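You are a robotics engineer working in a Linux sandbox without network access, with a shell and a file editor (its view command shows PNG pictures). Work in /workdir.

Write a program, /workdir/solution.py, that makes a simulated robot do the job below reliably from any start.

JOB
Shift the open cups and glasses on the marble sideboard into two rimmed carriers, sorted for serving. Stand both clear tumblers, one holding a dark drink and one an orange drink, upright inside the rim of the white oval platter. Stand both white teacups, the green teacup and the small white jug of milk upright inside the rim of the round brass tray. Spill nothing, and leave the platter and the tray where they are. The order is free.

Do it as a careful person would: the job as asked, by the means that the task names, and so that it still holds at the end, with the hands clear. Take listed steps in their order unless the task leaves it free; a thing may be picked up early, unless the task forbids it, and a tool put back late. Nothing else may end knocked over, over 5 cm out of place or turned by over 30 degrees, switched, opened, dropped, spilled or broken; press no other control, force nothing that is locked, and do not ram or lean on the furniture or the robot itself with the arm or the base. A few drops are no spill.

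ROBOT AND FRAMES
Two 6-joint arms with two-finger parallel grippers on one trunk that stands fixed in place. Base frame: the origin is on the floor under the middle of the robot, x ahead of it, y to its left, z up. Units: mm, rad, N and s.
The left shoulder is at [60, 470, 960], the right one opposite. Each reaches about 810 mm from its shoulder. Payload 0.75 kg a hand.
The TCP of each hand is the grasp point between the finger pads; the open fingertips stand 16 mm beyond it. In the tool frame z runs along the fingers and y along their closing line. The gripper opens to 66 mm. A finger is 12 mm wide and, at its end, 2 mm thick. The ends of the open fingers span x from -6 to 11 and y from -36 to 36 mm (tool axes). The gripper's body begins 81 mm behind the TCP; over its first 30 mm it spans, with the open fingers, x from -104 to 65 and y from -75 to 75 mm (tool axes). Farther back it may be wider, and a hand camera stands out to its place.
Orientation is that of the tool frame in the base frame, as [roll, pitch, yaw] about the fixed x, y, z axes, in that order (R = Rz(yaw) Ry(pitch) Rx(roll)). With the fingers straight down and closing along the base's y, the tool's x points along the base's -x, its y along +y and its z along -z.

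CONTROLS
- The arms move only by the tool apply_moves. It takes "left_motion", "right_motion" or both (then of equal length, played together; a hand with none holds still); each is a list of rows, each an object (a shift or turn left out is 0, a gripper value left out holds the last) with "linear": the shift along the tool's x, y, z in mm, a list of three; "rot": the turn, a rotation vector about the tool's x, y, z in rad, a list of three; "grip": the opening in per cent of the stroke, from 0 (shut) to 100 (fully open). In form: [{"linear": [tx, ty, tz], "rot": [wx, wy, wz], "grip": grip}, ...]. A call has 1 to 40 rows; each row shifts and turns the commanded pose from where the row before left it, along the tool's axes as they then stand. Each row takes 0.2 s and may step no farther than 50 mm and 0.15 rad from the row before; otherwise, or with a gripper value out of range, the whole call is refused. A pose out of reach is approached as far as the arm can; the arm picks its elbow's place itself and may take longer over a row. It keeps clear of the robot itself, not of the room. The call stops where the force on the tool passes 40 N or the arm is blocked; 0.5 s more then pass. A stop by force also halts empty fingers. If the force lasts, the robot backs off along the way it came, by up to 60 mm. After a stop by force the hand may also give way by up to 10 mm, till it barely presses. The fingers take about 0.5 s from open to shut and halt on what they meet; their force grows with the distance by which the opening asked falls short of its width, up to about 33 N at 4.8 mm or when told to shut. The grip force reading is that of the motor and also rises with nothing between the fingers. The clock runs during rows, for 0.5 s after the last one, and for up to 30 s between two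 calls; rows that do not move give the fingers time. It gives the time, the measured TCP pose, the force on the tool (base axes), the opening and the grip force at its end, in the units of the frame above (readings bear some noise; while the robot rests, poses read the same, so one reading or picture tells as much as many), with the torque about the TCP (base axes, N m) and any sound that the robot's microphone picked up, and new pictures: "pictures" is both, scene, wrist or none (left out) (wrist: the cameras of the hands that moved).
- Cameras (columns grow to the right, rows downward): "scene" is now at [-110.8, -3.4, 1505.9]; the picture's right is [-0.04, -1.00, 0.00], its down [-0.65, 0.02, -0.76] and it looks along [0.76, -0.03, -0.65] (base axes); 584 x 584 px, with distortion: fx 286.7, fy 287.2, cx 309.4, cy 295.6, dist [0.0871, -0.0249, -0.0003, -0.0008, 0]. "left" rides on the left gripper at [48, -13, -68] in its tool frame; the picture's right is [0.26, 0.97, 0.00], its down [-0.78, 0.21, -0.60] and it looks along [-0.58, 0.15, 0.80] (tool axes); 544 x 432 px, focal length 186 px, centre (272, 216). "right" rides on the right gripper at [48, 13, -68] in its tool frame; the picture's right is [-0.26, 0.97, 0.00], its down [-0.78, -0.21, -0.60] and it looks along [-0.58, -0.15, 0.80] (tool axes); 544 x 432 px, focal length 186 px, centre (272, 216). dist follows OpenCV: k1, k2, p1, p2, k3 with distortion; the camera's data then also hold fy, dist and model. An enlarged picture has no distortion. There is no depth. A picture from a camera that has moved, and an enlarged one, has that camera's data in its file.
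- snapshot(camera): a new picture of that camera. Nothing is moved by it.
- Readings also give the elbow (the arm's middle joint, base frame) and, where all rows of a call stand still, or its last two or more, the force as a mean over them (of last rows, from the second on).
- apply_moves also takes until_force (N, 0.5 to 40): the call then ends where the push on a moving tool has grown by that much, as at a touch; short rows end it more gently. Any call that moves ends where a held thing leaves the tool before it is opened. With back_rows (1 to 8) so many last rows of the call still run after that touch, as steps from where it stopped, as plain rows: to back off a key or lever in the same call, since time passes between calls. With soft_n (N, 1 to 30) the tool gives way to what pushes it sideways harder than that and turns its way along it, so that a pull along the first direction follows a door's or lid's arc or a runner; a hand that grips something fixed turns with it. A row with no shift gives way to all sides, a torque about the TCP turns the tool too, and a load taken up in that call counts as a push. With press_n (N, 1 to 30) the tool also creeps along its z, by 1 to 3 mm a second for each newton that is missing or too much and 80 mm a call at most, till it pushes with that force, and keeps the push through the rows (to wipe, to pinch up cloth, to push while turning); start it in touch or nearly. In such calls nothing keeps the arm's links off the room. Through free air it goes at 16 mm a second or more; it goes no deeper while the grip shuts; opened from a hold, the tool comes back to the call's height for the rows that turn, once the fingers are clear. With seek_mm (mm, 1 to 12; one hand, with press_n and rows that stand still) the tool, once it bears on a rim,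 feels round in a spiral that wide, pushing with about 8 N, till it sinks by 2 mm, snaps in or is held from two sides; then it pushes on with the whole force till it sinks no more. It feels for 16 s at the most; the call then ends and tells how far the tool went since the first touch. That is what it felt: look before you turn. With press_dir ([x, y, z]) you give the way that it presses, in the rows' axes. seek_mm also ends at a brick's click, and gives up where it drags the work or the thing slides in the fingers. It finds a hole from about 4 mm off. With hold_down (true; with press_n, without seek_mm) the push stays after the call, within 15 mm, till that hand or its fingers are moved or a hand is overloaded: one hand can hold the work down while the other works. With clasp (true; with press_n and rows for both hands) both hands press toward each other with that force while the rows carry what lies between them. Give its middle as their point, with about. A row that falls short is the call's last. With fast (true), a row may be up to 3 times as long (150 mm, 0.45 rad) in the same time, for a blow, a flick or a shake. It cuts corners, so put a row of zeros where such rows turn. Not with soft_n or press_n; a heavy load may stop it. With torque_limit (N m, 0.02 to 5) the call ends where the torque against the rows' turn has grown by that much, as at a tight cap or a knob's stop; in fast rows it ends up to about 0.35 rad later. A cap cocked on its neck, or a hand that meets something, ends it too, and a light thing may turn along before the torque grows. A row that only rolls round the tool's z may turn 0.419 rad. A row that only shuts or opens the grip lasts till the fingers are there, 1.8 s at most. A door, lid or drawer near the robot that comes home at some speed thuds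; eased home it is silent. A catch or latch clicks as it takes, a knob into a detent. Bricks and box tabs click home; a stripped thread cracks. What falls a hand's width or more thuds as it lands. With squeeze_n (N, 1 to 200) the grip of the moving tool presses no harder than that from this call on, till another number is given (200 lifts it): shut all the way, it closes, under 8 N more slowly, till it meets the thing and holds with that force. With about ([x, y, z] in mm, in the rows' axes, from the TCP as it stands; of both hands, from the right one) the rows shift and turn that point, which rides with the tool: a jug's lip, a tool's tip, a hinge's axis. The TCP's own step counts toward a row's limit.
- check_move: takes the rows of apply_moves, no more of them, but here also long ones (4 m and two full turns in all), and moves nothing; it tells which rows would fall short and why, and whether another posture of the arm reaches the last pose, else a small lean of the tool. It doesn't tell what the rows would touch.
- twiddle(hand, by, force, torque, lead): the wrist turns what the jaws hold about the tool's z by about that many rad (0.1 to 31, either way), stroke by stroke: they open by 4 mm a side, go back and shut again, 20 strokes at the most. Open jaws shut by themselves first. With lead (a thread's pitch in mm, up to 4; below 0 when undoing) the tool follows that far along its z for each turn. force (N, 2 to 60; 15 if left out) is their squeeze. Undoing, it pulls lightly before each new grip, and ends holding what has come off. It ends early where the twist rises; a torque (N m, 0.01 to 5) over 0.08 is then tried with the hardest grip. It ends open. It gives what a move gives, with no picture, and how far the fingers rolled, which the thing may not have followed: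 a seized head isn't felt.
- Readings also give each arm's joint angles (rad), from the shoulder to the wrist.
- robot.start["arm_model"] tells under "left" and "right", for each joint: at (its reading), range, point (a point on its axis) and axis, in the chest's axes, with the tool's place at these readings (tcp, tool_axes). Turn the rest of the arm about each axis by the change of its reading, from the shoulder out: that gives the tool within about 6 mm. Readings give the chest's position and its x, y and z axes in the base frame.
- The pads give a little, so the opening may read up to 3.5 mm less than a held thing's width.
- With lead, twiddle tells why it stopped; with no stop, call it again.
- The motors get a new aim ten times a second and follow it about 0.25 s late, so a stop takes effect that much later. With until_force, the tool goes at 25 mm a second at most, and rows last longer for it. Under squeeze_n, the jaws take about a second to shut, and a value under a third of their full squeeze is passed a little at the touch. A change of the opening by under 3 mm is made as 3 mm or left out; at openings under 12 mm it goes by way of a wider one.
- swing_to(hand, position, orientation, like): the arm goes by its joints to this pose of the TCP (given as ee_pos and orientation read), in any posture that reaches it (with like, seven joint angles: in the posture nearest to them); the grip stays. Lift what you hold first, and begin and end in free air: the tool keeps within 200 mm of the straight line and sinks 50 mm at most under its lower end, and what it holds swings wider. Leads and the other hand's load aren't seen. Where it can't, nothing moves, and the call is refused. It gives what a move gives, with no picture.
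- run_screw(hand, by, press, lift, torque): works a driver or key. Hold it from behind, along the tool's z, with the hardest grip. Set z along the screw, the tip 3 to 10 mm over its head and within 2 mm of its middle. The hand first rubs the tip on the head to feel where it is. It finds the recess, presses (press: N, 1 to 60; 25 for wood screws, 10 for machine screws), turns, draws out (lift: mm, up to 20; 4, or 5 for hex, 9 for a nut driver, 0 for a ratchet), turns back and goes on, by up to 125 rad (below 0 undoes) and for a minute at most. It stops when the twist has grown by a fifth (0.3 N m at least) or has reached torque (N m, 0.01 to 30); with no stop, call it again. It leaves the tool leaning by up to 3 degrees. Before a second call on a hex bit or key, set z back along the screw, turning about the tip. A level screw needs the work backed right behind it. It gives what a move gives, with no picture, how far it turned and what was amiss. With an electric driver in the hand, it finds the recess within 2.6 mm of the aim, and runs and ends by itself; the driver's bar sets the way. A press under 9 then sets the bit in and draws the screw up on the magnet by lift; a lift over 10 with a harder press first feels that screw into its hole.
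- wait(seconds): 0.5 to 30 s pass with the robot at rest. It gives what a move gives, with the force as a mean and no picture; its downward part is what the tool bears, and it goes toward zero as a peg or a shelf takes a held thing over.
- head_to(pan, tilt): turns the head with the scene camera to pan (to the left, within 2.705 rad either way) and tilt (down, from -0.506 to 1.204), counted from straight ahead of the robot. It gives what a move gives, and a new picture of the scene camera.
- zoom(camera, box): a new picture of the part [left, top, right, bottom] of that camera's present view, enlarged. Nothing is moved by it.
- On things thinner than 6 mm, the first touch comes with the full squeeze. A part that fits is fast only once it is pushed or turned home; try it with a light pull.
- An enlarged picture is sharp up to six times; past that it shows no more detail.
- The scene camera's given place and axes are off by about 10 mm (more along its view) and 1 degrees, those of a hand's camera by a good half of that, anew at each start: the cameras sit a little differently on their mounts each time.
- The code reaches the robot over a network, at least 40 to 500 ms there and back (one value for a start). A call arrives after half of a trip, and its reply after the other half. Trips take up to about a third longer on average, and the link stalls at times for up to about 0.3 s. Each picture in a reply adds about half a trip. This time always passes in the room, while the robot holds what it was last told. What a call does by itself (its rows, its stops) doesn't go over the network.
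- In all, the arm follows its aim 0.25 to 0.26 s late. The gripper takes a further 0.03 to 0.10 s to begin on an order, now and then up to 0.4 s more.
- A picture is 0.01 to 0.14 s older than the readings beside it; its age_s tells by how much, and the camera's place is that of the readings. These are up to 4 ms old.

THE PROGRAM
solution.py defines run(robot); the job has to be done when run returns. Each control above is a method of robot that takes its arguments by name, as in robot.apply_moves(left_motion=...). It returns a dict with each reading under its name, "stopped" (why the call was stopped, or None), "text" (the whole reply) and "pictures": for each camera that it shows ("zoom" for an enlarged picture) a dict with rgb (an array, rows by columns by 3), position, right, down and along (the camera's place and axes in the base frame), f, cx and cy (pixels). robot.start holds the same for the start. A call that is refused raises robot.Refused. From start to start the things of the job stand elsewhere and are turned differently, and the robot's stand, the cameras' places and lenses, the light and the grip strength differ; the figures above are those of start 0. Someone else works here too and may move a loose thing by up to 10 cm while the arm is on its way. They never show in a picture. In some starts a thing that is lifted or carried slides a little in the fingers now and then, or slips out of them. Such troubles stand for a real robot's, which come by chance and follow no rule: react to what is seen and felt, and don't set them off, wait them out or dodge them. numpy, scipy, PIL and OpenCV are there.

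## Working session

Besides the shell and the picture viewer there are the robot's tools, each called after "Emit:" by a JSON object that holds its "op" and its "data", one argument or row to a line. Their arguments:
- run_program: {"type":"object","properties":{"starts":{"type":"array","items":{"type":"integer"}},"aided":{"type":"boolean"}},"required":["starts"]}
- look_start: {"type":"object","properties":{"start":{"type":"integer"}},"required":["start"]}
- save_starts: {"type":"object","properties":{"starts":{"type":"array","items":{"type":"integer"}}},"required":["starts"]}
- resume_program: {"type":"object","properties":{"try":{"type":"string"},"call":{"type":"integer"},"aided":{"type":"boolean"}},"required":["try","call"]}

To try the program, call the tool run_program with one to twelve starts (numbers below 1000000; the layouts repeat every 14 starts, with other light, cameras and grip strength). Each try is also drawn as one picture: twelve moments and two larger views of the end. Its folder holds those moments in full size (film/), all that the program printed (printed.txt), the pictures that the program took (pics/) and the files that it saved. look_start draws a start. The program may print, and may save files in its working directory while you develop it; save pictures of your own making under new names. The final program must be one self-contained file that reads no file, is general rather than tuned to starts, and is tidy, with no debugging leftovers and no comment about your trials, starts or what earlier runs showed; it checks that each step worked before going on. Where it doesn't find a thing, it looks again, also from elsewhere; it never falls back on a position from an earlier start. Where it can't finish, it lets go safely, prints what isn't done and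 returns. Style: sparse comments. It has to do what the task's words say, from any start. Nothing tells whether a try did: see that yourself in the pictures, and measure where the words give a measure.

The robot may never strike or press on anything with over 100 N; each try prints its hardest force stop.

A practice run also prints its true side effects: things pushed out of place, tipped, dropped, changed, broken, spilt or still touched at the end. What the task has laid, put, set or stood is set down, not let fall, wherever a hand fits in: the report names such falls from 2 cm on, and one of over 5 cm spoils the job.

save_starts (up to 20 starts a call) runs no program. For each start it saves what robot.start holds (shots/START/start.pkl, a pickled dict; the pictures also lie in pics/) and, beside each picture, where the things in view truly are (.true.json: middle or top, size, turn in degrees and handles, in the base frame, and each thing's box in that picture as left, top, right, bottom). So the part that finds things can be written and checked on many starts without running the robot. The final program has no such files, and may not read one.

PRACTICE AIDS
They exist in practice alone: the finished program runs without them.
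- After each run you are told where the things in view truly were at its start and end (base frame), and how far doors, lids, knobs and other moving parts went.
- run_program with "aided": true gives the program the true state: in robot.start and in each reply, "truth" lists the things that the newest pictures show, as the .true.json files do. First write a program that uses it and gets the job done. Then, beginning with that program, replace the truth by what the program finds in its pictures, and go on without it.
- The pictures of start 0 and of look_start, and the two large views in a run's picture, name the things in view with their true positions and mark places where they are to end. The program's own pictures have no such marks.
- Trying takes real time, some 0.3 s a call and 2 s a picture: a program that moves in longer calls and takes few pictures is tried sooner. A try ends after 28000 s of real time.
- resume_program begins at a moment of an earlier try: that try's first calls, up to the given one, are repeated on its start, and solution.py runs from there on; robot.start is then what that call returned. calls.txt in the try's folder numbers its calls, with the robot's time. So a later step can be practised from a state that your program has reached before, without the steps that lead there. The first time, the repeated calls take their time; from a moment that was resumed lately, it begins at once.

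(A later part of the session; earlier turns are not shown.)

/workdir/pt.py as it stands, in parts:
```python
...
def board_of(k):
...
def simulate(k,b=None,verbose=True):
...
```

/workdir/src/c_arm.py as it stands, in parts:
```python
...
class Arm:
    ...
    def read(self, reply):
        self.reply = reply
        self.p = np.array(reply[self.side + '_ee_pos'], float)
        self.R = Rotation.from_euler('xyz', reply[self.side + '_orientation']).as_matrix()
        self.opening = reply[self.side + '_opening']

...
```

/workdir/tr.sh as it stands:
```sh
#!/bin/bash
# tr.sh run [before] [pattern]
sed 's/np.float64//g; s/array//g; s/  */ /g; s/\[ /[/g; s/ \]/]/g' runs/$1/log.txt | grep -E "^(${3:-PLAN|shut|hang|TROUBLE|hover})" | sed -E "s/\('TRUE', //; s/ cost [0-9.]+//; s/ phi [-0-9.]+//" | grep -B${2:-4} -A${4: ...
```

```bash
cd /workdir && cat src/e_survey.py src/f_plan.py
```

```text
# ---------------------------------------------------------------- head camera

class Thing:
    def __init__(self, shape, p, R=np.eye(3), score=1.0):
        self.shape, self.p, self.R, self.score, self.votes = shape, np.array(p, float), R, score, 0

    def local(self, P):
        return (P - self.p) @ self.R

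    def distance(self, P):
        return self.shape.distance(self.local(P))

    def apart(self, p):
        return np.hypot(*(self.p - p)[:2])

    def vote(self, view, p, R):
        """Add what a view of the vessel at p, R tells of its handle's heading."""
        if self.shape.handle is not None:
            self.votes = self.votes + handle_votes(view, self.shape, p, R)
        self.R = about(2, HEADINGS[np.argmax(self.votes)])


def likeness(view, shape, p, R):
    """How much the picture looks like this vessel, from 0 to 1, by its edges and its colour."""
    lip, wall = evidence(view, shape, p, R)
    facing = bearing(view.eye - p)
    spots = polar(shape.wall(25), facing + np.linspace(-0.6, 0.6, 7), np.array([[24], [32]])).reshape(-1, 3)
    colours = view.colour(p + spots)
    if len(colours) < 4:
        return 0.0
    red, green, blue = np.median(colours, 0) / np.percentile(view.rgb[::8, ::8].min(2), 85)
    drink = max(red, green, blue) < 0.22 or red > 1.9 * blue and red > 1.15 * green
    if shape.inner:
        wall = max(wall, view.support(*placed_edges(view, shape.drink_edges, p, R)).sum() / 12)
    return np.sqrt(lip * wall) * (1.0 if drink == bool(shape.inner) else 0.6)


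def sightings(view, shapes, low, high):
    found = []
    for shape in shapes:
        for _, lip, _ in ring_places(view, (shape.lip_r,) * 2, TOP + 2 + shape.lip_z, low, high, (1.0,), 6):
            p, R = fit_pose(view, shape.body_edges, lip - shape.lip_z * UP, np.eye(3),
                            [6, 6, 4, 0.7 * DEG, 0.7 * DEG, 1e-4], (4, 3, 2, 1.5, 1), shape.lip_z)
            found.append(Thing(shape, p, R, likeness(view, shape, p, R)))
    return found


def urn_place(view, shape, low, high):
    """Where the gilt stem and bowl of an urn stand out best against the marble: score, p."""
    colour = cv2.GaussianBlur(view.log, (0, 0), 1.0)
    warmth = colour[..., 0] - colour[..., 2]
    gilt = np.clip((warmth - np.percentile(warmth, 15) - 0.25) / 0.25, 0, 1)
    across, z = np.mgrid[-140:141:7, -50:150:7].reshape(2, -1)
    middle, best = np.r_[np.add(low, high) / 2, TOP], 0.0
    for half, step in ((np.subtract(high, low) / 2, 8), ((20, 20), 2)):
        eye = view.eye - middle
        spots = np.outer(across, unit(np.cross(UP, eye))) + np.outer(z, UP)
        depth = shape.depth(spots, eye)[0].max(1)
        inside, outside = spots[depth > 2], spots[(depth < -3) & (depth > -25)]
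        places = middle + np.mgrid[-half[0]:half[0]:step, -half[1]:half[1]:step, 0:1].reshape(3, -1).T
        score = sum(sense * view.sample(gilt, view.project(places[:, None] + P), 0).mean(1)
                    for sense, P in ((1, inside), (-1, outside)))
        middle, best = places[score.argmax()], score.max()
    return best, middle


class HeadCamera:
    """Takes enlarged views. The tray, which lies level, shows how the camera sits on its mount."""

    def __init__(self, robot):
        self.robot, self.pan, self.wide = robot, None, None
        self.shift, self.twist = np.zeros(3), np.eye(3)
        self.eye = np.array(robot.start['pictures']['scene']['position'], float)

    def look(self, p, half, aside=0.0):
        pan = 0.5 * float(np.clip(round(p[1] / 500), -1, 1)) + aside
        if pan != self.pan:
            self.pan, self.wide = pan, self.robot.head_to(pan=pan, tilt=0.72)['pictures']['scene']
        wide, size = self.wide, np.array(self.wide['rgb'].shape[1::-1])
        *xy, depth = (p - np.array(wide['position'])) @ camera_axes(wide)
        xy = np.array(xy) / depth
        k1, k2 = wide.get('dist', (0, 0))[:2]
        uv = [wide['cx'], wide['cy']] + wide['f'] * xy * (1 + k1 * (xy @ xy) + k2 * (xy @ xy) ** 2)
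        half = int(np.clip(half * wide['f'] / depth, size.min() / 12, size.min() / 2))
        uv = np.clip(uv, half, size - half).astype(int)
        picture = self.robot.zoom(camera='scene', box=np.r_[uv - half, uv + half].tolist())['pictures']['zoom']
        axes = camera_axes(picture)
        return View(picture, picture['position'] + axes @ self.shift, axes @ self.twist)

    def level(self, view, p, R):
        Q = turn(np.cross(R[:, 2], UP))
        self.shift = self.twist @ view.axes.T @ UP * (TOP - (view.eye + Q @ (p - view.eye))[2]) + self.shift
        self.twist = self.twist @ view.axes.T @ Q @ view.axes


def carrier_fit(view, shape, p, R, loose=False):
    height, tilt = (20, 1.5 * DEG) if loose else (1.5, 0.3 * DEG)
    p, R = fit_pose(view, shape.edges, p, R, [15, 15, height, tilt, tilt, 1e-4 if shape is TRAY else 0.1],
                    (6, 4, 3, 2, 1.5, 1, 1))
    votes = view.support(*placed_edges(view, shape.edges, p, R))
    return Thing(shape, p, R, votes.sum() / max(len(votes), 40))


class Sideboard:
    """What stands where. Vessels that have dropped out of sight are kept as obstacles, in unseen."""

    def __init__(self, robot, cameras):
        self.head, self.cameras = HeadCamera(robot), cameras
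        self.carriers, self.urns, self.vessels, self.unseen = {}, [], [], []

    @property
    def things(self):
        return [*self.carriers.values(), *self.urns, *self.vessels, *self.unseen]

    def served(self, vessel):
        carrier = self.carriers[CARRIER_OF[vessel.shape]]
        body, foot = (carrier.shape.share(carrier.local(vessel.p + polar(r, HEADINGS))).max()
                      for r in (vessel.shape.radius, vessel.shape.foot))
        return body < 1 and foot < carrier.shape.flat + 0.1

    def floor(self, p):
        return TOP + max(c.shape.floor * (c.shape.share(c.local(p)) < 1) for c in self.carriers.values())

    def bears(self, shape, p, yaw):
        """Whether a vessel would stand level below p, clear of the carriers' rims."""
        skin = np.r_[p[:2], self.floor(p) + 4] + shape.skin @ about(2, yaw).T
        return all(carrier.distance(skin).min() > 0 for carrier in self.carriers.values())

    def glances(self, x, y, half):
        """Views of a place, each from another turn of the head and wider than the last."""
        for aside, wider in ((0.0, 1.0), (0.25, 1.3), (-0.25, 1.3)):
            yield self.head.look(np.array([x, y, TOP + 40]), half * wider, aside)

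    def find_carrier(self, shape, loose=False):
        known = self.carriers.get(shape)
        if known:
            found = carrier_fit(self.head.look(known.p, 240), shape, known.p, known.R)
            if found.score > 0.5:
                return found
        scales = np.arange(0.96, 1.05, 0.02) if loose else (1.0,)
        yaws = (0.0,) if shape is TRAY else np.arange(0, 180, 6) * DEG
        for view in self.glances(480, 0, 420):
            places = ring_places(view, shape.axes, TOP + shape.height, (300, -380), (700, 380), scales, 1, yaws)
            for _, rim, yaw in places:
                found = carrier_fit(view, shape, rim - shape.height * UP, about(2, yaw), loose)
                if found.score > 0.5:
                    if loose:
                        self.head.level(view, found.p, found.R)
                    return found
        if known:
            return known
        raise Trouble(f'the {shape.name} is not in sight')

    def find_urn(self, shape, side):
        low, high = np.sort([(480, 200 * side), (900, 680 * side)], 0)
        for view in self.glances(640, 430 * side, 330):
            score, p = urn_place(view, shape, low, high)
            if score > 0.6:
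                return Thing(shape, p)
        raise Trouble(f'the {shape.name} is not in sight')

    def find_vessels(self, found, before):
        """Take the best sightings that do not overlap, and the handles' headings from the same views."""
        self.vessels = []
        for thing, view in sorted(found, key=lambda pair: -pair[0].score):
            if thing.score < 0.44 or thing.shape not in self.missing() or self.taken(thing):
                continue
            thing.votes = sum(0.8 * old.votes for old in before if old.shape is thing.shape and old.apart(thing.p) < 5)
            thing.vote(view, thing.p, thing.R)
            thing.p[2] = self.floor(thing.p)
            self.vessels.append(thing)

    def taken(self, thing):
        return any(thing.apart(other.p) < 0.8 * (thing.shape.radius + other.shape.radius) for other in self.vessels)

    def missing(self):
        return [shape for shape, n in WANTED.items() for _ in range(n - sum(v.shape is shape for v in self.vessels))]

    def sweep(self, half, aside=0.0):
        found = []
        for y in (-620, -370, -125, 125, 370, 620):
            view = self.head.look(np.array([480, y, TOP + 40]), half, aside)
            found += [(thing, view) for thing in sightings(view, WANTED, (230, y - 165), (700, y + 165))]
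        return found

    def scout(self):
        """Look with the hand cameras, and closely with the head wherever they see a missing vessel."""
        found = []
        for camera in self.cameras.values():
            for shape, p in camera.scout(set(self.missing()), self.vessels):
                view = self.head.look(p + 40 * UP, 130)
                for thing in sightings(view, [shape], p - 55, p + 55):
                    thing.score += 0.1
                    found.append((thing, view))
        return found

    def survey(self):
        if not self.urns:
            self.find_carrier(TRAY, loose=True)
            self.urns = [self.find_urn(WIDE_URN, 1), self.find_urn(TALL_URN, -1)]
        for shape in (TRAY, PLATTER):
            carrier = self.find_carrier(shape)
            self.carriers[shape] = Thing(shape, np.r_[carrier.p[:2], TOP], about(2, heading(carrier.R)))
        before, found = self.vessels + self.unseen, []
        for look in (lambda: self.sweep(260), lambda: self.sweep(220, 0.3), self.scout):
            found += look()
            self.find_vessels(found, before)
            if not self.missing():
                break
        self.unseen = [old for old in before if old.shape in self.missing() and not self.taken(old)]


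# ---------------------------------------------------------------- planning

NARROW = 32.0
LIFTS = np.array([15.0, 27.0, 39.0, 51.0, 82.0, 118.0])
RESERVED = Vessel('free place', [(0, 41), (99, 41)], (41, 99, 1), (0, 0))


def clearance(things, P, radii=0.0):
    """The least room that balls, listed along the last axis but one, leave to the things."""
    room = np.full(P.shape[:-1], 120.0)
    for thing in things:
        near = np.abs(P[..., :2] - thing.p[:2]).max(-1) < thing.shape.span + 90
        room[near] = np.minimum(room[near], thing.distance(P[near]) - thing.shape.berth)
    return (room - radii).min(-1)


def crowding(room):
    return np.where(room > 0, 8 * np.exp(-room.clip(0) / 7), np.inf)


def strain(arm, p, R):
    """The cost of a posture. A stretched arm is dear, as it reads its own friction as a large force."""
    q = arm.joints(p + arm.offset, R)
    leeway = arm.leeway(q)
    cost = 2 * np.exp(-leeway.clip(0) / 0.12) + 2 * np.exp((0.64 - q[..., 2]) / 0.12) + 0.3 * q[..., 3] ** 2
    return np.where(leeway > 0, cost, np.inf)


def hand_cost(arm, things, p, R, opening):
    return strain(arm, p, R) + crowding(clearance(things, *arm.balls(p, R, opening)))


def applied(R, v):
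    return (R @ v[..., None])[..., 0]


def pinches(shape):
    """Tool poses, in a vessel's frame, that pinch its wall at the rim, with their depths and costs.

    A slanting finger that spans much of the curved wall twists the vessel, so it goes less deep.
    """
    phi, side, tilt = np.mgrid[0:360:10, -90:91:180, 12:55:7].reshape(3, -1) * DEG
    G = turn(polar(shape.pinch_lean, phi + np.pi / 2)) @ hand_axes(phi + side, tilt)
    depth = np.clip(0.38 * shape.lip_r / np.tan(tilt), 18, shape.pinch_depth)
    half = depth / 2
    pad = np.stack(np.broadcast_arrays(2, 0, 16 - half / np.cos(tilt)), -1)
    g = polar(shape.wall(shape.height - half) - 1.3, phi, shape.height - half) - applied(G, pad)
    cost = (KILOS[shape] * (tilt - 28 * DEG) / (3.2 * DEG)) ** 2
    if shape.handle is not None:
        cost += np.exp((55 * DEG - np.abs(wrap(phi))) / (8 * DEG))
    if shape.spout[0]:
        cost += np.exp((np.abs(wrap(phi)) - 130 * DEG) / (8 * DEG))
    return [values[cost < 7] for values in (g, G, depth, cost)]


def stations(depth, p, R):
    """The places of the tool at a pinch, just above the rim, and drawn back to look."""
    above = p + np.multiply.outer(depth + 10, UP)
    return p, above, above - 45 * R[..., 2]


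def way_in(arm, p, R):
    """Joint angles that lead from the tucked arm to a pose near the vessels."""
    gate = p - polar(50, bearing(p - arm.shoulder))
    gate[2] = max(gate[2], TOP + 150)
    q = arm.joints(gate, R)
    return [arm.tucked(q[0]), q, arm.joints(p, R)]


def station_cost(arm, things, depth, p, R, openings):
    places = stations(depth, p, R)
    return sum(hand_cost(arm, things, place, R, opening) for place, opening in zip(places, openings)) / 2


def covered(arm, eye, P, p, R):
    """The share of the points P that the hand hides from the eye."""
    middles, radii = arm.balls(p, R, 0.0)
    way = unit(eye - P)[..., :, None, :]
    to = middles[..., None, :, :] - P[..., :, None, :]
    along = (to * way).sum(-1).clip(0)
    return ((to * to).sum(-1) - along ** 2 < radii ** 2).any(-1).mean(-1)


def carry_route(arm, things, shape, g, G, start, goal):
    """A low way for the held vessel between two (place, heading) pairs: cost, places, headings."""
    (a, yaw_a), (b, yaw_b), step = start, goal, 14.0
    front = min(a[0], b[0], *(thing.p[0] - 0.78 * thing.shape.axes.min() for thing in things if thing.shape is TRAY))
    low, high = np.minimum(a, b) - 140, np.maximum(a, b) + 120
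    low[0] = front - step / 2
    x, y = (a[k] + step * np.arange(np.ceil((low[k] - a[k]) / step), (high[k] - a[k]) / step) for k in (0, 1))
    nodes = np.stack(np.meshgrid(x, y, TOP + LIFTS, indexing='ij'), -1)
    turn_a = yaw_a - bearing(a - arm.shoulder)
    turn_b = turn_a + wrap(yaw_b - bearing(b - arm.shoulder) - turn_a)

    def headings(P):
        gone, left = (np.linalg.norm((P - end)[..., :2], axis=-1) for end in (a, b))
        return bearing(P - arm.shoulder) + turn_a + (turn_b - turn_a) * gone / (gone + left + 1e-6)

    Q = about(2, headings(nodes))
    skin = nodes[..., None, :] + shape.skin @ np.swapaxes(Q, -1, -2)
    cost = (1 + ((nodes[..., 2] - TOP) / 28) ** 3 + crowding(clearance(things, skin))
            + hand_cost(arm, things, nodes + Q @ g, Q @ G, 4.0)).ravel()
    index, flat = np.arange(cost.size).reshape(nodes.shape[:3]), nodes.reshape(-1, 3)
    padded = np.pad(index, 1, constant_values=-1)
    pairs = np.concatenate([np.c_[index.ravel(), padded[i:, j:, k:][:len(x), :len(y), :len(LIFTS)].ravel()]
                            for i, j, k in np.ndindex(3, 3, 3) if (i, j, k) > (1, 1, 1)])
    i, j = pairs[(pairs[:, 1] >= 0) & np.isfinite(cost[pairs].sum(1))].T
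    lengths = np.linalg.norm(flat[i] - flat[j], axis=1) * (cost[i] + cost[j]) / 2
    first, last = (np.linalg.norm(flat - end - LIFTS[0] * UP, axis=1).argmin() for end in (a, b))
    total, back = dijkstra(coo_matrix((lengths, (i, j)), (cost.size,) * 2), False, last, True)
    if not np.isfinite(total[first]):
        return np.inf, None, None
    chain = [first]
    while chain[-1] != last:
        chain.append(back[chain[-1]])
    P = np.r_[[a + LIFTS[0] * UP], flat[chain[1:-1]], [b + LIFTS[0] * UP]]
    for _ in range(2):
        P[1:-1, :2] = (P[:-2, :2] + 2 * P[1:-1, :2] + P[2:, :2]) / 4
    return total[first] / 500 + 1.5 * cost[chain].max(), P, headings(P)


class Plan:
    """How one vessel is pinched (g, G in its own frame), carried and set down."""

    def __init__(self, cost, arm, vessel, g, G, depth, places, headings):
        self.cost, self.arm, self.vessel, self.g, self.G, self.depth = cost, arm, vessel, g, G, depth
        self.places, self.headings = places, headings


def plan_shift(arm, board, vessel, places, reserved, failed):
    """The cheapest plan that takes a vessel to one of the places, or None."""
    shape, others = vessel.shape, [thing for thing in board.things if thing is not vessel]
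    carrier = board.carriers[CARRIER_OF[shape]]
    g, G, depth, cost = pinches(shape)
    p, R = vessel.p + g @ vessel.R.T, vessel.R @ G
    cost = cost + station_cost(arm, others, depth, p, R, (NARROW, NARROW, STROKE))
    cost += sum(4.0 * (np.linalg.norm(p - spot, axis=1) < 20) for spot in failed)
    middles, radii = arm.balls(p, R, NARROW)
    fingers = 2 * len(FINGER_BALLS)
    cost += crowding(clearance([vessel], middles[:, fingers:], radii[fingers:] - 12)) / 2
    pick, place, swing = np.mgrid[:len(g), :len(places), -60:61:10].reshape(3, -1)
    g, G, goal = g[pick], G[pick], np.array(places)[place]
    yaw = bearing(goal - arm.shoulder) + swing * DEG - bearing(-G[..., 0])
    Q = about(2, yaw)
    twist = wrap(swing * DEG - bearing(-R[pick][..., 0]) + bearing(vessel.p - arm.shoulder))
    cost = cost[pick] + 0.3 * twist ** 2
    best = np.argsort(cost + strain(arm, goal + applied(Q, g) + LIFTS[2] * UP, Q @ G))[:900]
    pick, place, g, G, goal, yaw, Q, cost = (v[best] for v in (pick, place, g, G, goal, yaw, Q, cost))
    set_p, set_R, skin = goal + applied(Q, g), Q @ G, goal[:, None] + shape.skin @ np.swapaxes(Q, 1, 2)
    cost += station_cost(arm, others, depth[pick], set_p, set_R, (NARROW,) * 3)
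    for k, spot in enumerate(places):
        neighbours = [t for t in others if t is not carrier]
        neighbours += [Thing(RESERVED, other) for other in reserved if np.linalg.norm(other - spot) > 60]
        cost[place == k] += crowding(clearance(neighbours, skin[place == k]) + 4) / 2
    cost += np.exp((carrier.shape.share(carrier.local(skin)).max(1) - 0.97) / 0.025)
    cost += 3 * covered(arm, board.head.eye, skin[:, 12:60:3], set_p + LIFTS[0] * UP, set_R) ** 2
    for _ in range(6):
        k = cost.argmin()
        if not np.isfinite(cost[k]):
            break
        ends = (p[pick[k]], R[pick[k]]), (set_p[k], set_R[k])
        ways = [arm.sweep(way_in(arm, stations(depth[pick[k]], *end)[2], end[1])) for end in ends]
        transit = [hand_cost(arm, others, *way, STROKE).max() for way in ways]
        if np.isfinite(sum(transit)):
            start = vessel.p, heading(vessel.R)
            length, *route = carry_route(arm, others, shape, g[k], G[k], start, (goal[k], yaw[k]))
            if np.isfinite(length):
                return Plan(cost[k] + sum(transit) / 2 + length, arm, vessel, g[k], G[k], depth[pick[k]], *route)
        cost[np.linalg.norm(g - g[k], axis=1) < 12] = np.inf
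    return None


def allot_places(carrier, standing, owners):
    """Free places on a carrier, shared out to the arms that are to fill them: (arm, place), far ones first."""
    if carrier.shape is TRAY:
        gap, patterns = 36, [polar(95.0, a + np.arange(4) * np.pi / 2) for a in np.arange(0, 90, 3) * DEG]
    else:
        gap, patterns = 15, [np.array([[-51.0 + x, 0, 0], [51.0 + x, 0, 0]]) for x in range(-8, 9, 4)]
    options = []
    for pattern in patterns:
        spots = carrier.p + pattern @ carrier.R.T + carrier.shape.floor * UP
        for order in permutations(spots, len(owners)):
            cost = 0.1 * np.abs(pattern.mean(0)).sum()
            cost += sum(np.exp((2 * v.shape.radius + gap - v.apart(spot)) / 5) for v in standing for spot in order)
            if carrier.shape is TRAY:
                cost += sum((np.hypot(*(spot - arm.shoulder)[:2]) / 650) ** 8 for arm, spot in zip(owners, order))
            options.append((cost, list(zip(owners, order))))
    shares = min(options, key=lambda option: option[0])[1]
    return sorted(shares, key=lambda share: -np.linalg.norm(share[1] - share[0].shoulder))


def next_plan(arms, board, failed):
    """The easiest shift that is left. Tall vessels wait, as they would stand in the way of the cups."""
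    nearest = {v: min(arms, key=lambda arm: v.apart(arm.shoulder)) for v in board.vessels}
    plans = []
    for shape, carrier in board.carriers.items():
        standing = [v for v in board.vessels + board.unseen if CARRIER_OF[v.shape] is shape and board.served(v)]
        while True:
            due = [v for v in board.vessels if CARRIER_OF[v.shape] is shape and v not in standing]
            shares = allot_places(carrier, standing, [nearest[v] for v in due])
            reserved = [spot for _, spot in shares]
            in_the_way = [v for v in standing if any(v.apart(spot) < 2 * v.shape.radius + 8 for spot in reserved)]
            if not in_the_way:
                break
            standing.remove(in_the_way[0])
        for vessel in due:
            own = [spot for arm, spot in shares if arm is nearest[vessel]]
            plan = (plan_shift(nearest[vessel], board, vessel, own[:1], reserved, failed)
                    or plan_shift(nearest[vessel], board, vessel, reserved, reserved, failed))
            if plan:
                plan.cost += {CUP: 0, TUMBLER: 25 * (len(due) == 1), JUG: 60}[vessel.shape] + vessel.p[0] / 100
                plans.append(plan)
    return min(plans, key=lambda plan: plan.cost, default=None)
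```

```bash
cd /workdir && cat src/g_shift.py src/z_debug.py build.sh pt.py hg.py
```

```text
# ---------------------------------------------------------------- shifting

def halts(places):
    """Where a route is broken for a look: before each climb, and after some 200 mm."""
    length = np.r_[0, np.linalg.norm(np.diff(places, axis=0), axis=1).cumsum()]
    stops = [0]
    for k in range(1, len(places) - 1):
        gone, left = length[k] - length[stops[-1]], length[-1] - length[k]
        climbs = places[k, 2] < TOP + 22 < places[k + 1, 2]
        if left > 45 and gone > (45 if climbs else 200):
            stops.append(k)
    return stops + [len(places) - 1]


class Shift:
    """Carries out a plan. p, R is the vessel's pose as the arm reads it; h, H is its pose in the hand."""

    def __init__(self, plan, board):
        self.plan, self.board, self.camera = plan, board, board.cameras[plan.arm]
        self.arm, self.vessel, self.shape = plan.arm, plan.vessel, plan.vessel.shape
        self.p, self.R = self.vessel.p + self.arm.offset, self.vessel.R
        self.h = self.H = self.opening = None

    def station(self, k):
        R = self.R @ self.plan.G
        return stations(self.plan.depth, self.p + self.R @ self.plan.g, R)[k], R

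    def holding(self):
        return bool(self.arm.load) and 1.0 < self.arm.opening < 14

    def foot(self):
        """Where the held vessel is on the head camera's map."""
        return self.arm.p + self.arm.R @ self.h - self.arm.offset

    def head_view(self, p, half):
        view = self.board.head.look(p, half)
        middles, radii = self.arm.balls(self.arm.p, self.arm.R, self.arm.opening)
        view.block(middles - self.arm.offset, radii + 3)
        return view

    def check_places(self, things, route):
        """Make sure that those things which stand near the route are still where they were seen."""
        for thing in things:
            if np.linalg.norm(route - thing.p, axis=1).min() > thing.shape.span + 120:
                continue
            view = self.head_view(thing.p + 40 * UP, thing.shape.span + 60)
            if self.arm.load:
                view.block([self.foot() + self.shape.height / 2 * UP], [60])
            if view.trace(*placed_edges(view, thing.shape.edges, thing.p, thing.R))[2].mean() < 0.7:
                continue
            if thing.shape in WANTED:
                p, R = refine(view, thing.shape, thing.p, thing.R, 5, DEG)
                score = evidence(view, thing.shape, p, R).mean()
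            else:
                fit = carrier_fit(view, thing.shape, thing.p, thing.R)
                p, score = fit.p, fit.score
            note('check', thing.shape.name, p - thing.p, score, self.arm.load)  #dbg
            if score < 0.3 or thing.apart(p) > 10:
                raise Trouble(f'the {thing.shape.name} is not seen where it was')

    def approach(self):
        arm, vessel, board = self.arm, self.vessel, self.board
        arm.tour(way_in(arm, *self.station(2)), grip=STROKE)
        view = self.camera.look()
        score, p, R = search(view, self.shape, self.p, self.R, 42)
        note('hover', score, 'off', p - vessel.p, 'vs expected', p - self.p, 'lean', rotvec(R @ self.R.T) / DEG)  #dbg
        if score < 0.5:
            raise Trouble(f'the {self.shape.name} is not seen where it was')
        off = np.linalg.norm(p - self.p)
        if off > 34:
            arm.offset = arm.offset + 10 * unit(p - self.p)
            raise Trouble(f'the {self.shape.name} is {off:.0f} mm from where it was')
        vessel.vote(view, p, R)
        if abs(wrap(heading(vessel.R) - heading(self.R))) > 20 * DEG:
            raise Trouble(f'the handle of the {self.shape.name} points elsewhere')
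        self.p, self.R, before, arm.offset = p, R, arm.offset, p - vessel.p
        try:
            self.check_places([*board.carriers.values(), *board.vessels], self.plan.places)
        except Trouble:
            arm.offset = before
            raise

    def sight(self, shift):
        view = self.camera.look()
        p, R = refine(view, self.shape, self.p, self.R, shift, 2 * DEG)
        note('sight', 10 * evidence(view, self.shape, p, R), p - self.p, rotvec(R @ self.R.T) / DEG)  #dbg
        if evidence(view, self.shape, p, R).mean() < 0.35:
            raise Trouble(f'the {self.shape.name} is not seen under the fingers')
        self.p, self.R = p, R

    def pinch(self):
        arm = self.arm
        arm.settle(*self.station(1), within=3, grip=NARROW)
        self.sight(6)
        for _ in range(3):
            arm.settle(*self.station(0), speed=8, within=1.5)
            self.sight(4)
            note('miss', (self.station(0)[0] - arm.p) @ arm.R)  #dbg
            if np.all(np.abs((self.station(0)[0] - arm.p) @ arm.R) < (4, 2.5, 3.5)):
                break
        self.h, self.H = (self.p - arm.p) @ arm.R, arm.R.T @ self.R
        arm.offset = self.p - self.vessel.p
        arm.grip(0)
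        note('shut', arm.opening, arm.reply[arm.side + '_gripper_force'])  #dbg
        arm.load, self.opening = KILOS[self.shape], arm.opening
        if not self.holding():
            raise Trouble(f'the fingers did not shut on the wall of the {self.shape.name}')

    def hang(self):
        """See how the vessel hangs in the fingers now, and whether that is still a good hold."""
        arm, shape = self.arm, self.shape
        if not self.holding():
            raise Trouble(f'the {shape.name} slipped out of the fingers')
        view, p, R = self.camera.look(), arm.p + arm.R @ self.h, arm.R @ self.H
        dump(self, view)  #dbg
        score, q, Q = hang_fit(view, shape, p, R)
        if score < 0.58 or abs(arm.opening - self.opening) > 0.8:
            score, q, Q = max((hang_fit(view, shape, *guess) for guess in slides(arm, p, R)), key=lambda fit: fit[0])
        depth = shape.height - (arm.p + arm.R @ (2, 0, 16) - q) @ Q[:, 2]
        twist = np.arccos(np.clip(Q[:, 2] @ arm.R @ self.plan.G[2], -1, 1))
        note('hang', score, 'foot', q - p, 'rot', rotvec(Q @ R.T) / DEG, 'open', arm.opening, 'depth', depth, 'twist', twist / DEG, truth(self))  #dbg
        if score < 0.42 or depth < 11 or twist > 13 * DEG or arm.opening < self.opening - 2.5:
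            raise Trouble(f'the {shape.name} has slid in the fingers')
        self.h, self.H, self.opening = (q - arm.p) @ arm.R, arm.R.T @ Q, arm.opening

    def hand_poses(self, places, headings):
        R = about(2, headings - self.plan.headings[0]) @ self.R @ self.H.T
        return places + self.arm.offset - R @ self.h, R

    def hold_at(self, place, yaw):
        self.arm.settle(*self.hand_poses(place, yaw), speed=8, within=3)

    def carry(self, places, headings):
        path = eased(np.c_[places, headings], [22, 22, 10, 0.08])
        self.arm.follow(*self.hand_poses(path[:, :3], path[:, 3]))

    def steer(self, place, yaw):
        """See with the head camera where the vessel truly hangs, and bring it to its place."""
        arm, p, R = self.arm, self.foot(), about(2, yaw)
        view = self.head_view(p + 40 * UP, 100)
        lip = self.shape.lip_z * UP
        rings = ring_places(view, (self.shape.lip_r,) * 2, (p + lip)[2], p - 20, p + 20, (1.0,), 3)
        fits = [fit_pose(view, self.shape.edges, ring - lip, R, [5, 5, 0.2, DEG, DEG, 0.05], (4, 3, 2, 1.5, 1), lip[2])
                for _, ring, _ in rings]
        score, q, Q = max((scored(view, self.shape, *fit) for fit in fits), key=lambda fit: fit[0])
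        seen = view.trace(*placed_edges(view, self.shape.lip_edges, q, Q))[2].mean()
        note('steer', score, 'seen', seen, 'expected', p, 'err', q - p, 'lean', rotvec(Q @ R.T) / DEG, truth(self))  #dbg
        if score > 0.5 and seen > 0.3:
            arm.offset = arm.offset - (q - p) * [1, 1, 0]
        if np.linalg.norm(self.hand_poses(place, yaw)[0] - arm.p) > 3:
            self.hold_at(place, yaw)

    def set_down(self, free):
        """Lower the vessel through so much free air, then until the hand sinks no more, and let go."""
        arm, stalls = self.arm, 0
        goal = arm.p - free * UP
        for _ in range(3):
            if attempt(lambda: arm.move(goal, arm.R, speed=6, learn=False)):
                break
        while stalls < 3 and self.holding() and self.foot()[2] > TOP - 25:
            z = arm.p[2]
            stopped = not attempt(lambda: arm.nudge(-3.5 * UP))
            note('down', self.foot(), arm.p[2] - z, arm.reply[arm.side + '_force'], truth(self))  #dbg
            if stopped:
                attempt(lambda: arm.move(np.r_[goal[:2], z - 2], arm.R, speed=6, learn=False))
            stalls = stalls + 1 if stopped or z - arm.p[2] < 1.2 else 0
            if stalls == 2 and arm.reply[arm.side + '_force'][2] > 8:
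                break
        self.vessel.p = np.r_[self.foot()[:2], self.board.floor(self.foot())]
        attempt(lambda: arm.nudge(5 * UP))
        if self.holding():
            arm.load = 0.0
            arm.grip(NARROW)

    def perform(self):
        places, headings = self.plan.places, self.plan.headings
        others = [v for v in self.board.vessels if v is not self.vessel]
        self.approach()
        self.pinch()
        self.hold_at(places[0], headings[0])
        self.hang()
        for a, b in pairwise(halts(places)):
            if a:
                self.check_places(others, places[a:b + 1])
            self.carry(places[a:b + 1], headings[a:b + 1])
            self.hang()
            self.steer(places[b], headings[b])
        self.hang()
        self.set_down(max(self.foot()[2] - self.board.floor(self.foot()) - 5, 2))

    def abandon(self):
        """After trouble with the vessel still in hand: stand it on the nearest level spot of its route."""
        places, headings, board = self.plan.places, self.plan.headings, self.board
        level = [k for k, (p, yaw) in enumerate(zip(places, headings)) if board.bears(self.shape, p, yaw)] + [0]
        here = np.linalg.norm(places - self.foot(), axis=1).argmin()
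        there = min(level, key=lambda k: abs(k - here))
        if there != here:
            way = np.linspace(here, there, abs(there - here) + 1).round().astype(int)
            attempt(lambda: self.carry(np.r_[[self.foot()], places[way] + 10 * UP], headings[np.r_[here, way]]))
        self.set_down(max(self.foot()[2] - board.floor(self.foot()) - 20, 2))

    def withdraw(self):
        arm = self.arm
        arm.load = 0.0
        if 1.0 < arm.opening < NARROW - 3:
            arm.grip(NARROW)
        if arm.p[2] < TOP + self.shape.height + 25:
            R, (_, above, back) = arm.R, stations(self.plan.depth, arm.p, arm.R)
            arm.move(above, R, 10)
            arm.move(back, R, 15)
        arm.tour([*way_in(arm, arm.p, arm.R)[-2::-1], arm.tucked(arm.sign * 60 * DEG)])


def attempt(step):
    """Run a step and tell whether it worked."""
    try:
        step()
        return True
    except Trouble as trouble:
        print(f'Trouble: {trouble}.')
        note('TROUBLE', trouble)  #dbg
        return False


def serve(arms, board):
    failed = []
    for arm in arms:
        arm.anchor()
        arm.park()
    for _ in range(ROUNDS):
        board.survey()
        note('SURVEY', [(t.shape.name, t.p.round().tolist(), round(heading(t.R) / DEG), round(float(t.score), 2)) for t in board.things])  #dbg
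        plan = next_plan(arms, board, failed)
        if plan is None:
            return
        note('PLAN', plan.arm.side, plan.vessel.shape.name, plan.vessel.p, '->', plan.places[-1], 'cost', plan.cost, 'tilt', np.arccos(-plan.G[2, 2]) / DEG, 'phi', bearing(plan.g) / DEG, 'top', plan.places[:, 2].max() - TOP)  #dbg
        shift, spot = Shift(plan, board), plan.vessel.p + plan.vessel.R @ plan.g
        if not attempt(shift.perform):
            failed.append(spot)
            if shift.holding():
                attempt(shift.abandon)
        if not any(attempt(shift.withdraw) for _ in range(3)):
            raise Trouble(f'the {plan.arm.side} arm cannot be drawn back')
    board.survey()


def run(robot):
    arms = [Arm(robot, side) for side in ('left', 'right')]
    board = Sideboard(robot, {arm: HandCamera(arm) for arm in arms})
    attempt(lambda: serve(arms, board))
    waiting = [v.shape.name for v in board.vessels if not board.served(v)]
    missing = [shape.name for shape in board.missing()]
    if waiting or missing:
        print(f'Not done. Not on its carrier: {waiting}. Not found: {missing}.')
    else:
        print('All six vessels stand on their carriers.')


np.set_printoptions(precision=1, suppress=True, linewidth=250)
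_log = open('log.txt', 'w')
def note(*a):
    print(*[('%.2f' % v if isinstance(v, (float, np.floating)) else v) for v in a], file=_log, flush=True)
def truth(shift):
    if 'truth' not in shift.arm.robot.start: return ''
    t = shift.arm.robot.snapshot(camera=shift.arm.side)['truth']
    t = t['things'] if isinstance(t, dict) else t
    t = [x for x in t if x['name'] == shift.shape.name]
    if not t: return ''
    x = min(t, key=lambda x: np.linalg.norm(np.array(x['centre'][:2]) - shift.arm.p[:2]))
    back = {CUP: 13, JUG: 20, TUMBLER: 0}[shift.shape]
    return 'TRUE', (np.array(x['centre']) - polar(back, (x['yaw'] or 0) * DEG) - shift.shape.height / 2 * UP), x['tilt']

import pickle as _pk
_n = [0]
def dump(shift, view):
    a = shift.arm; _n[0] += 1
    _pk.dump(dict(rgb=view.rgb, eye=view.eye, axes=view.axes, f=view.f, c=view.centre, free=np.packbits(view.free), p=a.p, R=a.R, h=shift.h, H=shift.H, G=shift.plan.G, shape=shift.shape.name, opening=a.opening), open('hang%03d.pkl' % _n[0], 'wb'))
#!/bin/bash
S="src/a_head.py src/b_vision.py src/c_arm.py src/d_hand.py src/e_survey.py src/f_plan.py src/g_shift.py"
if [ "$1" = final ]; then cat $S | grep -v '#dbg$' > solution.py; else cat $S src/z_debug.py "$@" > solution.py; fi
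python3 -m py_compile solution.py && wc -l solution.py
exec(''.join(open('src/%s.py'%n).read() for n in('a_head','b_vision','c_arm','d_hand','e_survey','f_plan')))
note=lambda *a:None
from lay import layout
from dev import save
import pickle,time,sys
np.set_printoptions(precision=1,suppress=True,linewidth=200)
class FakeRobot:
    Refused=KeyError
    def __init__(s,k): s.start=pickle.load(open(f'shots/{k}/start.pkl','rb'))
    def swing_to(s,**k): return s.start
def board_of(k):
    b=Sideboard(FakeRobot(k),{})
    for (n,c),t in layout(k).items():
        y=(t.get('yaw') or 0)*DEG;c=np.r_[c[:2],TOP]
        if n=='teacup': b.vessels.append(Thing(CUP,c-polar(13,y),about(2,y)))
        elif n=='milk jug': b.vessels.append(Thing(JUG,c-polar(20,y),about(2,y)))
        elif n=='tumbler': b.vessels.append(Thing(TUMBLER,c))
        elif n=='brass tray': b.carriers[TRAY]=Thing(TRAY,c)
        elif n=='platter': b.carriers[PLATTER]=Thing(PLATTER,c,about(2,y));b.urns=[Thing(WIDE_URN,c+[115,625,0]),Thing(TALL_URN,c+[230,-220,0])]
    return b
EYE=np.array([-120,0,1505.])
def px(P): return np.stack([780-P[...,1],760-P[...,0]],-1)*.5
def drawb(im,b,col):
    for t in b.things:
        if t.shape in(TRAY,PLATTER): P=t.p+t.shape.edges(None)[0]@t.R.T
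        else: P=t.p+polar(t.shape.radius,HEADINGS)
        cv2.polylines(im,[px(P).astype(np.int32)],True,col)
        if getattr(t.shape,'handle',None) is not None: cv2.polylines(im,[px(t.p+polar(np.array([42,72]),heading(t.R))).astype(np.int32)],False,col,2)
def simulate(k,b=None,verbose=True):
    r=FakeRobot(k%14);arms=[Arm(r,s) for s in('left','right')];b=b or board_of(k)
    im=np.full((300,780,3),255,np.uint8);drawb(im,b,(150,150,150));out=[]
    for n in range(8):
        t0=time.time();pl=next_plan(arms,b,[])
        if pl is None: break
        v,arm=pl.vessel,pl.arm;others=[t for t in b.things if t is not v]
        p,R=v.p+v.R@pl.g,v.R@pl.G;Q=about(2,pl.headings);P=pl.places
        sp,sR=P[-1]-LIFTS[0]*UP+Q[-1]@pl.g,Q[-1]@pl.G
        c1=[clearance(others,*arm.balls(s,R,o)) for s,o in zip(stations(pl.depth,p,R),(32,32,66))]
        c2=[clearance(others,*arm.balls(s,sR,32)) for s in stations(pl.depth,sp,sR)]
        c3=clearance(others,*arm.balls(P+Q@pl.g,Q@pl.G,4)).min();c4=clearance(others,P[:,None]+v.shape.skin@np.swapaxes(Q,1,2)).min()
        out.append('%s%s c%.0f t%.0f pk%.0f st%.0f sk%.0f z%.0f hi%.0f el%.0f h%.1f'%(arm.side[0],v.shape.name[:3],pl.cost,np.degrees(np.arccos(-pl.G[2,2])),min(c1),min(c2),c4,P[:,2].max()-TOP,(np.linalg.norm(np.diff(P[:,:2],axis=0),axis=1)*(P[1:,2]+P[:-1,2]>2*TOP+60)).sum(),np.degrees(arm.joints(P+Q@pl.g,Q@pl.G)[:,2].min()),covered(arm,EYE,P[-1]+v.shape.skin[12:60:3]@Q[-1].T,sp+16*UP,sR)))
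        for a,c in zip(P[:-1],P[1:]): cv2.line(im,tuple(px(a).astype(int)),tuple(px(c).astype(int)),(int(min(255,(a[2]-TOP-16)*8)),0,255*int(a[2]<TOP+60)),2)
        for a,A in((p,R),(sp,sR)): cv2.line(im,tuple(px(a).astype(int)),tuple(px(a-100*A[:,2]).astype(int)),(0,160,0),2)
        cv2.putText(im,str(n+1),tuple(px(v.p).astype(int)+[-12,-4]),0,.45,(0,0,0))
        v.p,v.R=P[-1]-LIFTS[0]*UP,Q[-1]
    drawb(im,b,(0,0,0));cv2.putText(im,'L%d'%k,(5,20),0,.6,(0,0,0))
    left=sum(not b.served(v) for v in b.vessels)
    if verbose or left: print('L',k,'LEFT' if left else '',left,' | '.join(out))
    return im
exec(open('sc.py').read())
import re,glob
class A: pass
def hangs(run):
    L=[l for l in open(f'runs/{run}/log.txt') if l.startswith('hang')]
    out=[]
    for k,l in enumerate(L):
        m=re.search(r"array\(\[(.*?)\]\), (\d+)",l)
        out.append(dict(file=f'runs/{run}/hang{k+1:03d}.pkl',score=float(l.split()[1]),tilt=int(m.group(2)) if m else -1,z=float(m.group(1).split(',')[2]) if m else 0,line=l))
    return out
def load(h):
    d=pickle.load(open(h['file'],'rb'));a=A();a.p,a.R=d['p'],d['R']
    return d,a,mk(d),SH[d['shape']],a.p+a.R@d['h'],a.R@d['H']
```

```bash
cd /workdir && cat lay.py sc.py && ls runs | tail -20 && ./tr.sh 014_47 3 2>/dev/null | cut -c1-260 | head -40; ls runs/014_47* | head
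```

```text
import json,pickle,numpy as np
def layout(s):
    th={}
    for c in ['scene','left','right']:
        for t in json.load(open(f'shots/{s}/pics/000_{c}.true.json'))['things']:
            th[(t['name'],tuple(t.get('centre',t.get('top'))))]=t
    return th
if __name__=='__main__':
  for s in range(14):
    o=[]
    for k,t in sorted(layout(s).items()):
        if any(w in k[0] for w in('silk','drawer')): continue
        o.append('%s(%d,%d|%d)'%(k[0].split()[-1][:4],k[1][0],k[1][1],t.get('yaw',0) or 0))
    print(s,' '.join(o))
exec(''.join(open('src/%s.py'%n).read() for n in('a_head','b_vision','c_arm','d_hand','e_survey','f_plan')))
note=lambda *a:None
import pickle,time
np.set_printoptions(precision=1,suppress=True,linewidth=200)
SH={s.name:s for s in WANTED}
def mk(d):
    v=View(dict(rgb=d['rgb'],f=d['f'],cx=d['c'][0]+.5,cy=d['c'][1]+.5),d['eye'],d['axes'])
    v.free=d['free'] if d['free'].ndim==2 else np.unpackbits(d['free'])[:v.free.size].reshape(v.free.shape)
    return v
def draw(v,shape,p,R,im,col=(255,0,255)):
    P,T=placed_edges(v,shape.edges,p,R)
    for u in v.project(P): cv2.circle(im,tuple(int(x) for x in u.clip(-999,9999)),1,col,-1)
011_start32
011_start33
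011_start34
011_start36
011_start40
011_start42
012_start0
012_start1
012_start3
012_start5
013_start2
013_start7
014_start32
014_start36
014_start40
014_start44
014_start45
014_start47
014_start49
014_start51ls: cannot access 'runs/014_47*': No such file or directory
```

```bash
cd /workdir && cat > /tmp/t.py <<'E'
exec(open('pt.py').read())
for k in range(14):
    b=board_of(k)
    print(k,' '.join('%s(%d,%d)'%(t.shape.name[:3],t.p[0],t.p[1]) for t in b.things))
t0=time.time();simulate(5);print(time.time()-t0)
E
python3 - < /tmp/t.py
```

```text
0 pla(535,-210) bra(520,90) wid(650,415) tal(765,-430) tum(588,-481) tum(389,-412) tea(421,-562) tea(388,329) tea(530,329) mil(438,571)
1 pla(485,-160) bra(470,140) wid(600,465) tal(715,-380) tum(482,-372) tum(343,-428) tea(461,-520) tea(338,416) tea(480,379) mil(395,587)
2 pla(535,-110) bra(520,190) wid(650,515) tal(765,-330) tum(570,-397) tum(457,-359) tea(554,-496) tea(408,467) tea(530,429) mil(409,656)
3 pla(535,-160) bra(520,140) wid(650,465) tal(765,-380) tum(590,-451) tum(447,-347) tea(407,-558) tea(395,410) tea(530,379) mil(487,641)
4 pla(535,-110) bra(520,190) wid(650,515) tal(765,-330) tum(555,-324) tum(410,-290) tea(395,-393) tea(378,448) tea(530,429) mil(483,653)
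5 pla(535,-210) bra(520,90) wid(650,415) tal(765,-430) tum(519,-414) tum(410,-390) tea(538,-608) tea(388,344) tea(530,329) mil(380,548)
6 pla(535,-210) bra(520,90) wid(650,415) tal(765,-430) tum(566,-489) tum(382,-408) tea(384,-639) tea(386,325) tea(530,329) mil(453,511)
7 pla(435,-110) bra(438,196) wid(550,515) tal(665,-330) tum(512,-317) tum(298,-334) tea(314,-513) tea(310,429) tea(430,429) mil(351,624)
8 pla(535,-110) bra(520,190) wid(650,515) tal(765,-330) tum(516,-344) tum(385,-336) tea(456,-506) tea(410,429) tea(530,429) mil(509,705)
9 pla(485,-160) bra(470,140) wid(600,465) tal(715,-380) tum(534,-350) tum(358,-350) tea(509,-539) tea(359,404) tea(480,379) mil(354,596)
10 pla(535,-160) bra(520,140) wid(650,465) tal(765,-380) tum(614,-449) tum(395,-346) tea(462,-544) tea(410,379) tea(530,379) mil(484,602)
11 pla(535,-160) bra(520,140) wid(650,465) tal(765,-380) tum(566,-396) tum(424,-364) tea(520,-534) tea(400,399) tea(530,379) mil(452,574)
12 pla(435,-210) bra(420,90) wid(550,415) tal(665,-430) tum(449,-464) tum(336,-440) tea(415,-581) tea(313,342) tea(430,329) mil(307,556)
13 pla(485,-160) bra(470,140) wid(600,465) tal(715,-380) tum(526,-481) tum(328,-352) tea(342,-543) tea(357,453) tea(480,379) mil(348,578)
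L 5  0 rtum c15 t33 pk54 st58 sk12 z39 hi138 el59 h0.1 | ltea c17 t40 pk78 st39 sk14 z39 hi99 el43 h0.6 | ltea c19 t47 pk12 st20 sk11 z39 hi70 el66 h0.4 | rtea c20 t40 pk73 st21 sk9 z39 hi208 el50 h0.1 | rtum c40 t26 pk54 st44 sk11 z39 hi127 el78 h0.1 | lmil c74 t26 pk78 st36 sk9 z39 hi104 el67 h0.2
32.1605327129364
```

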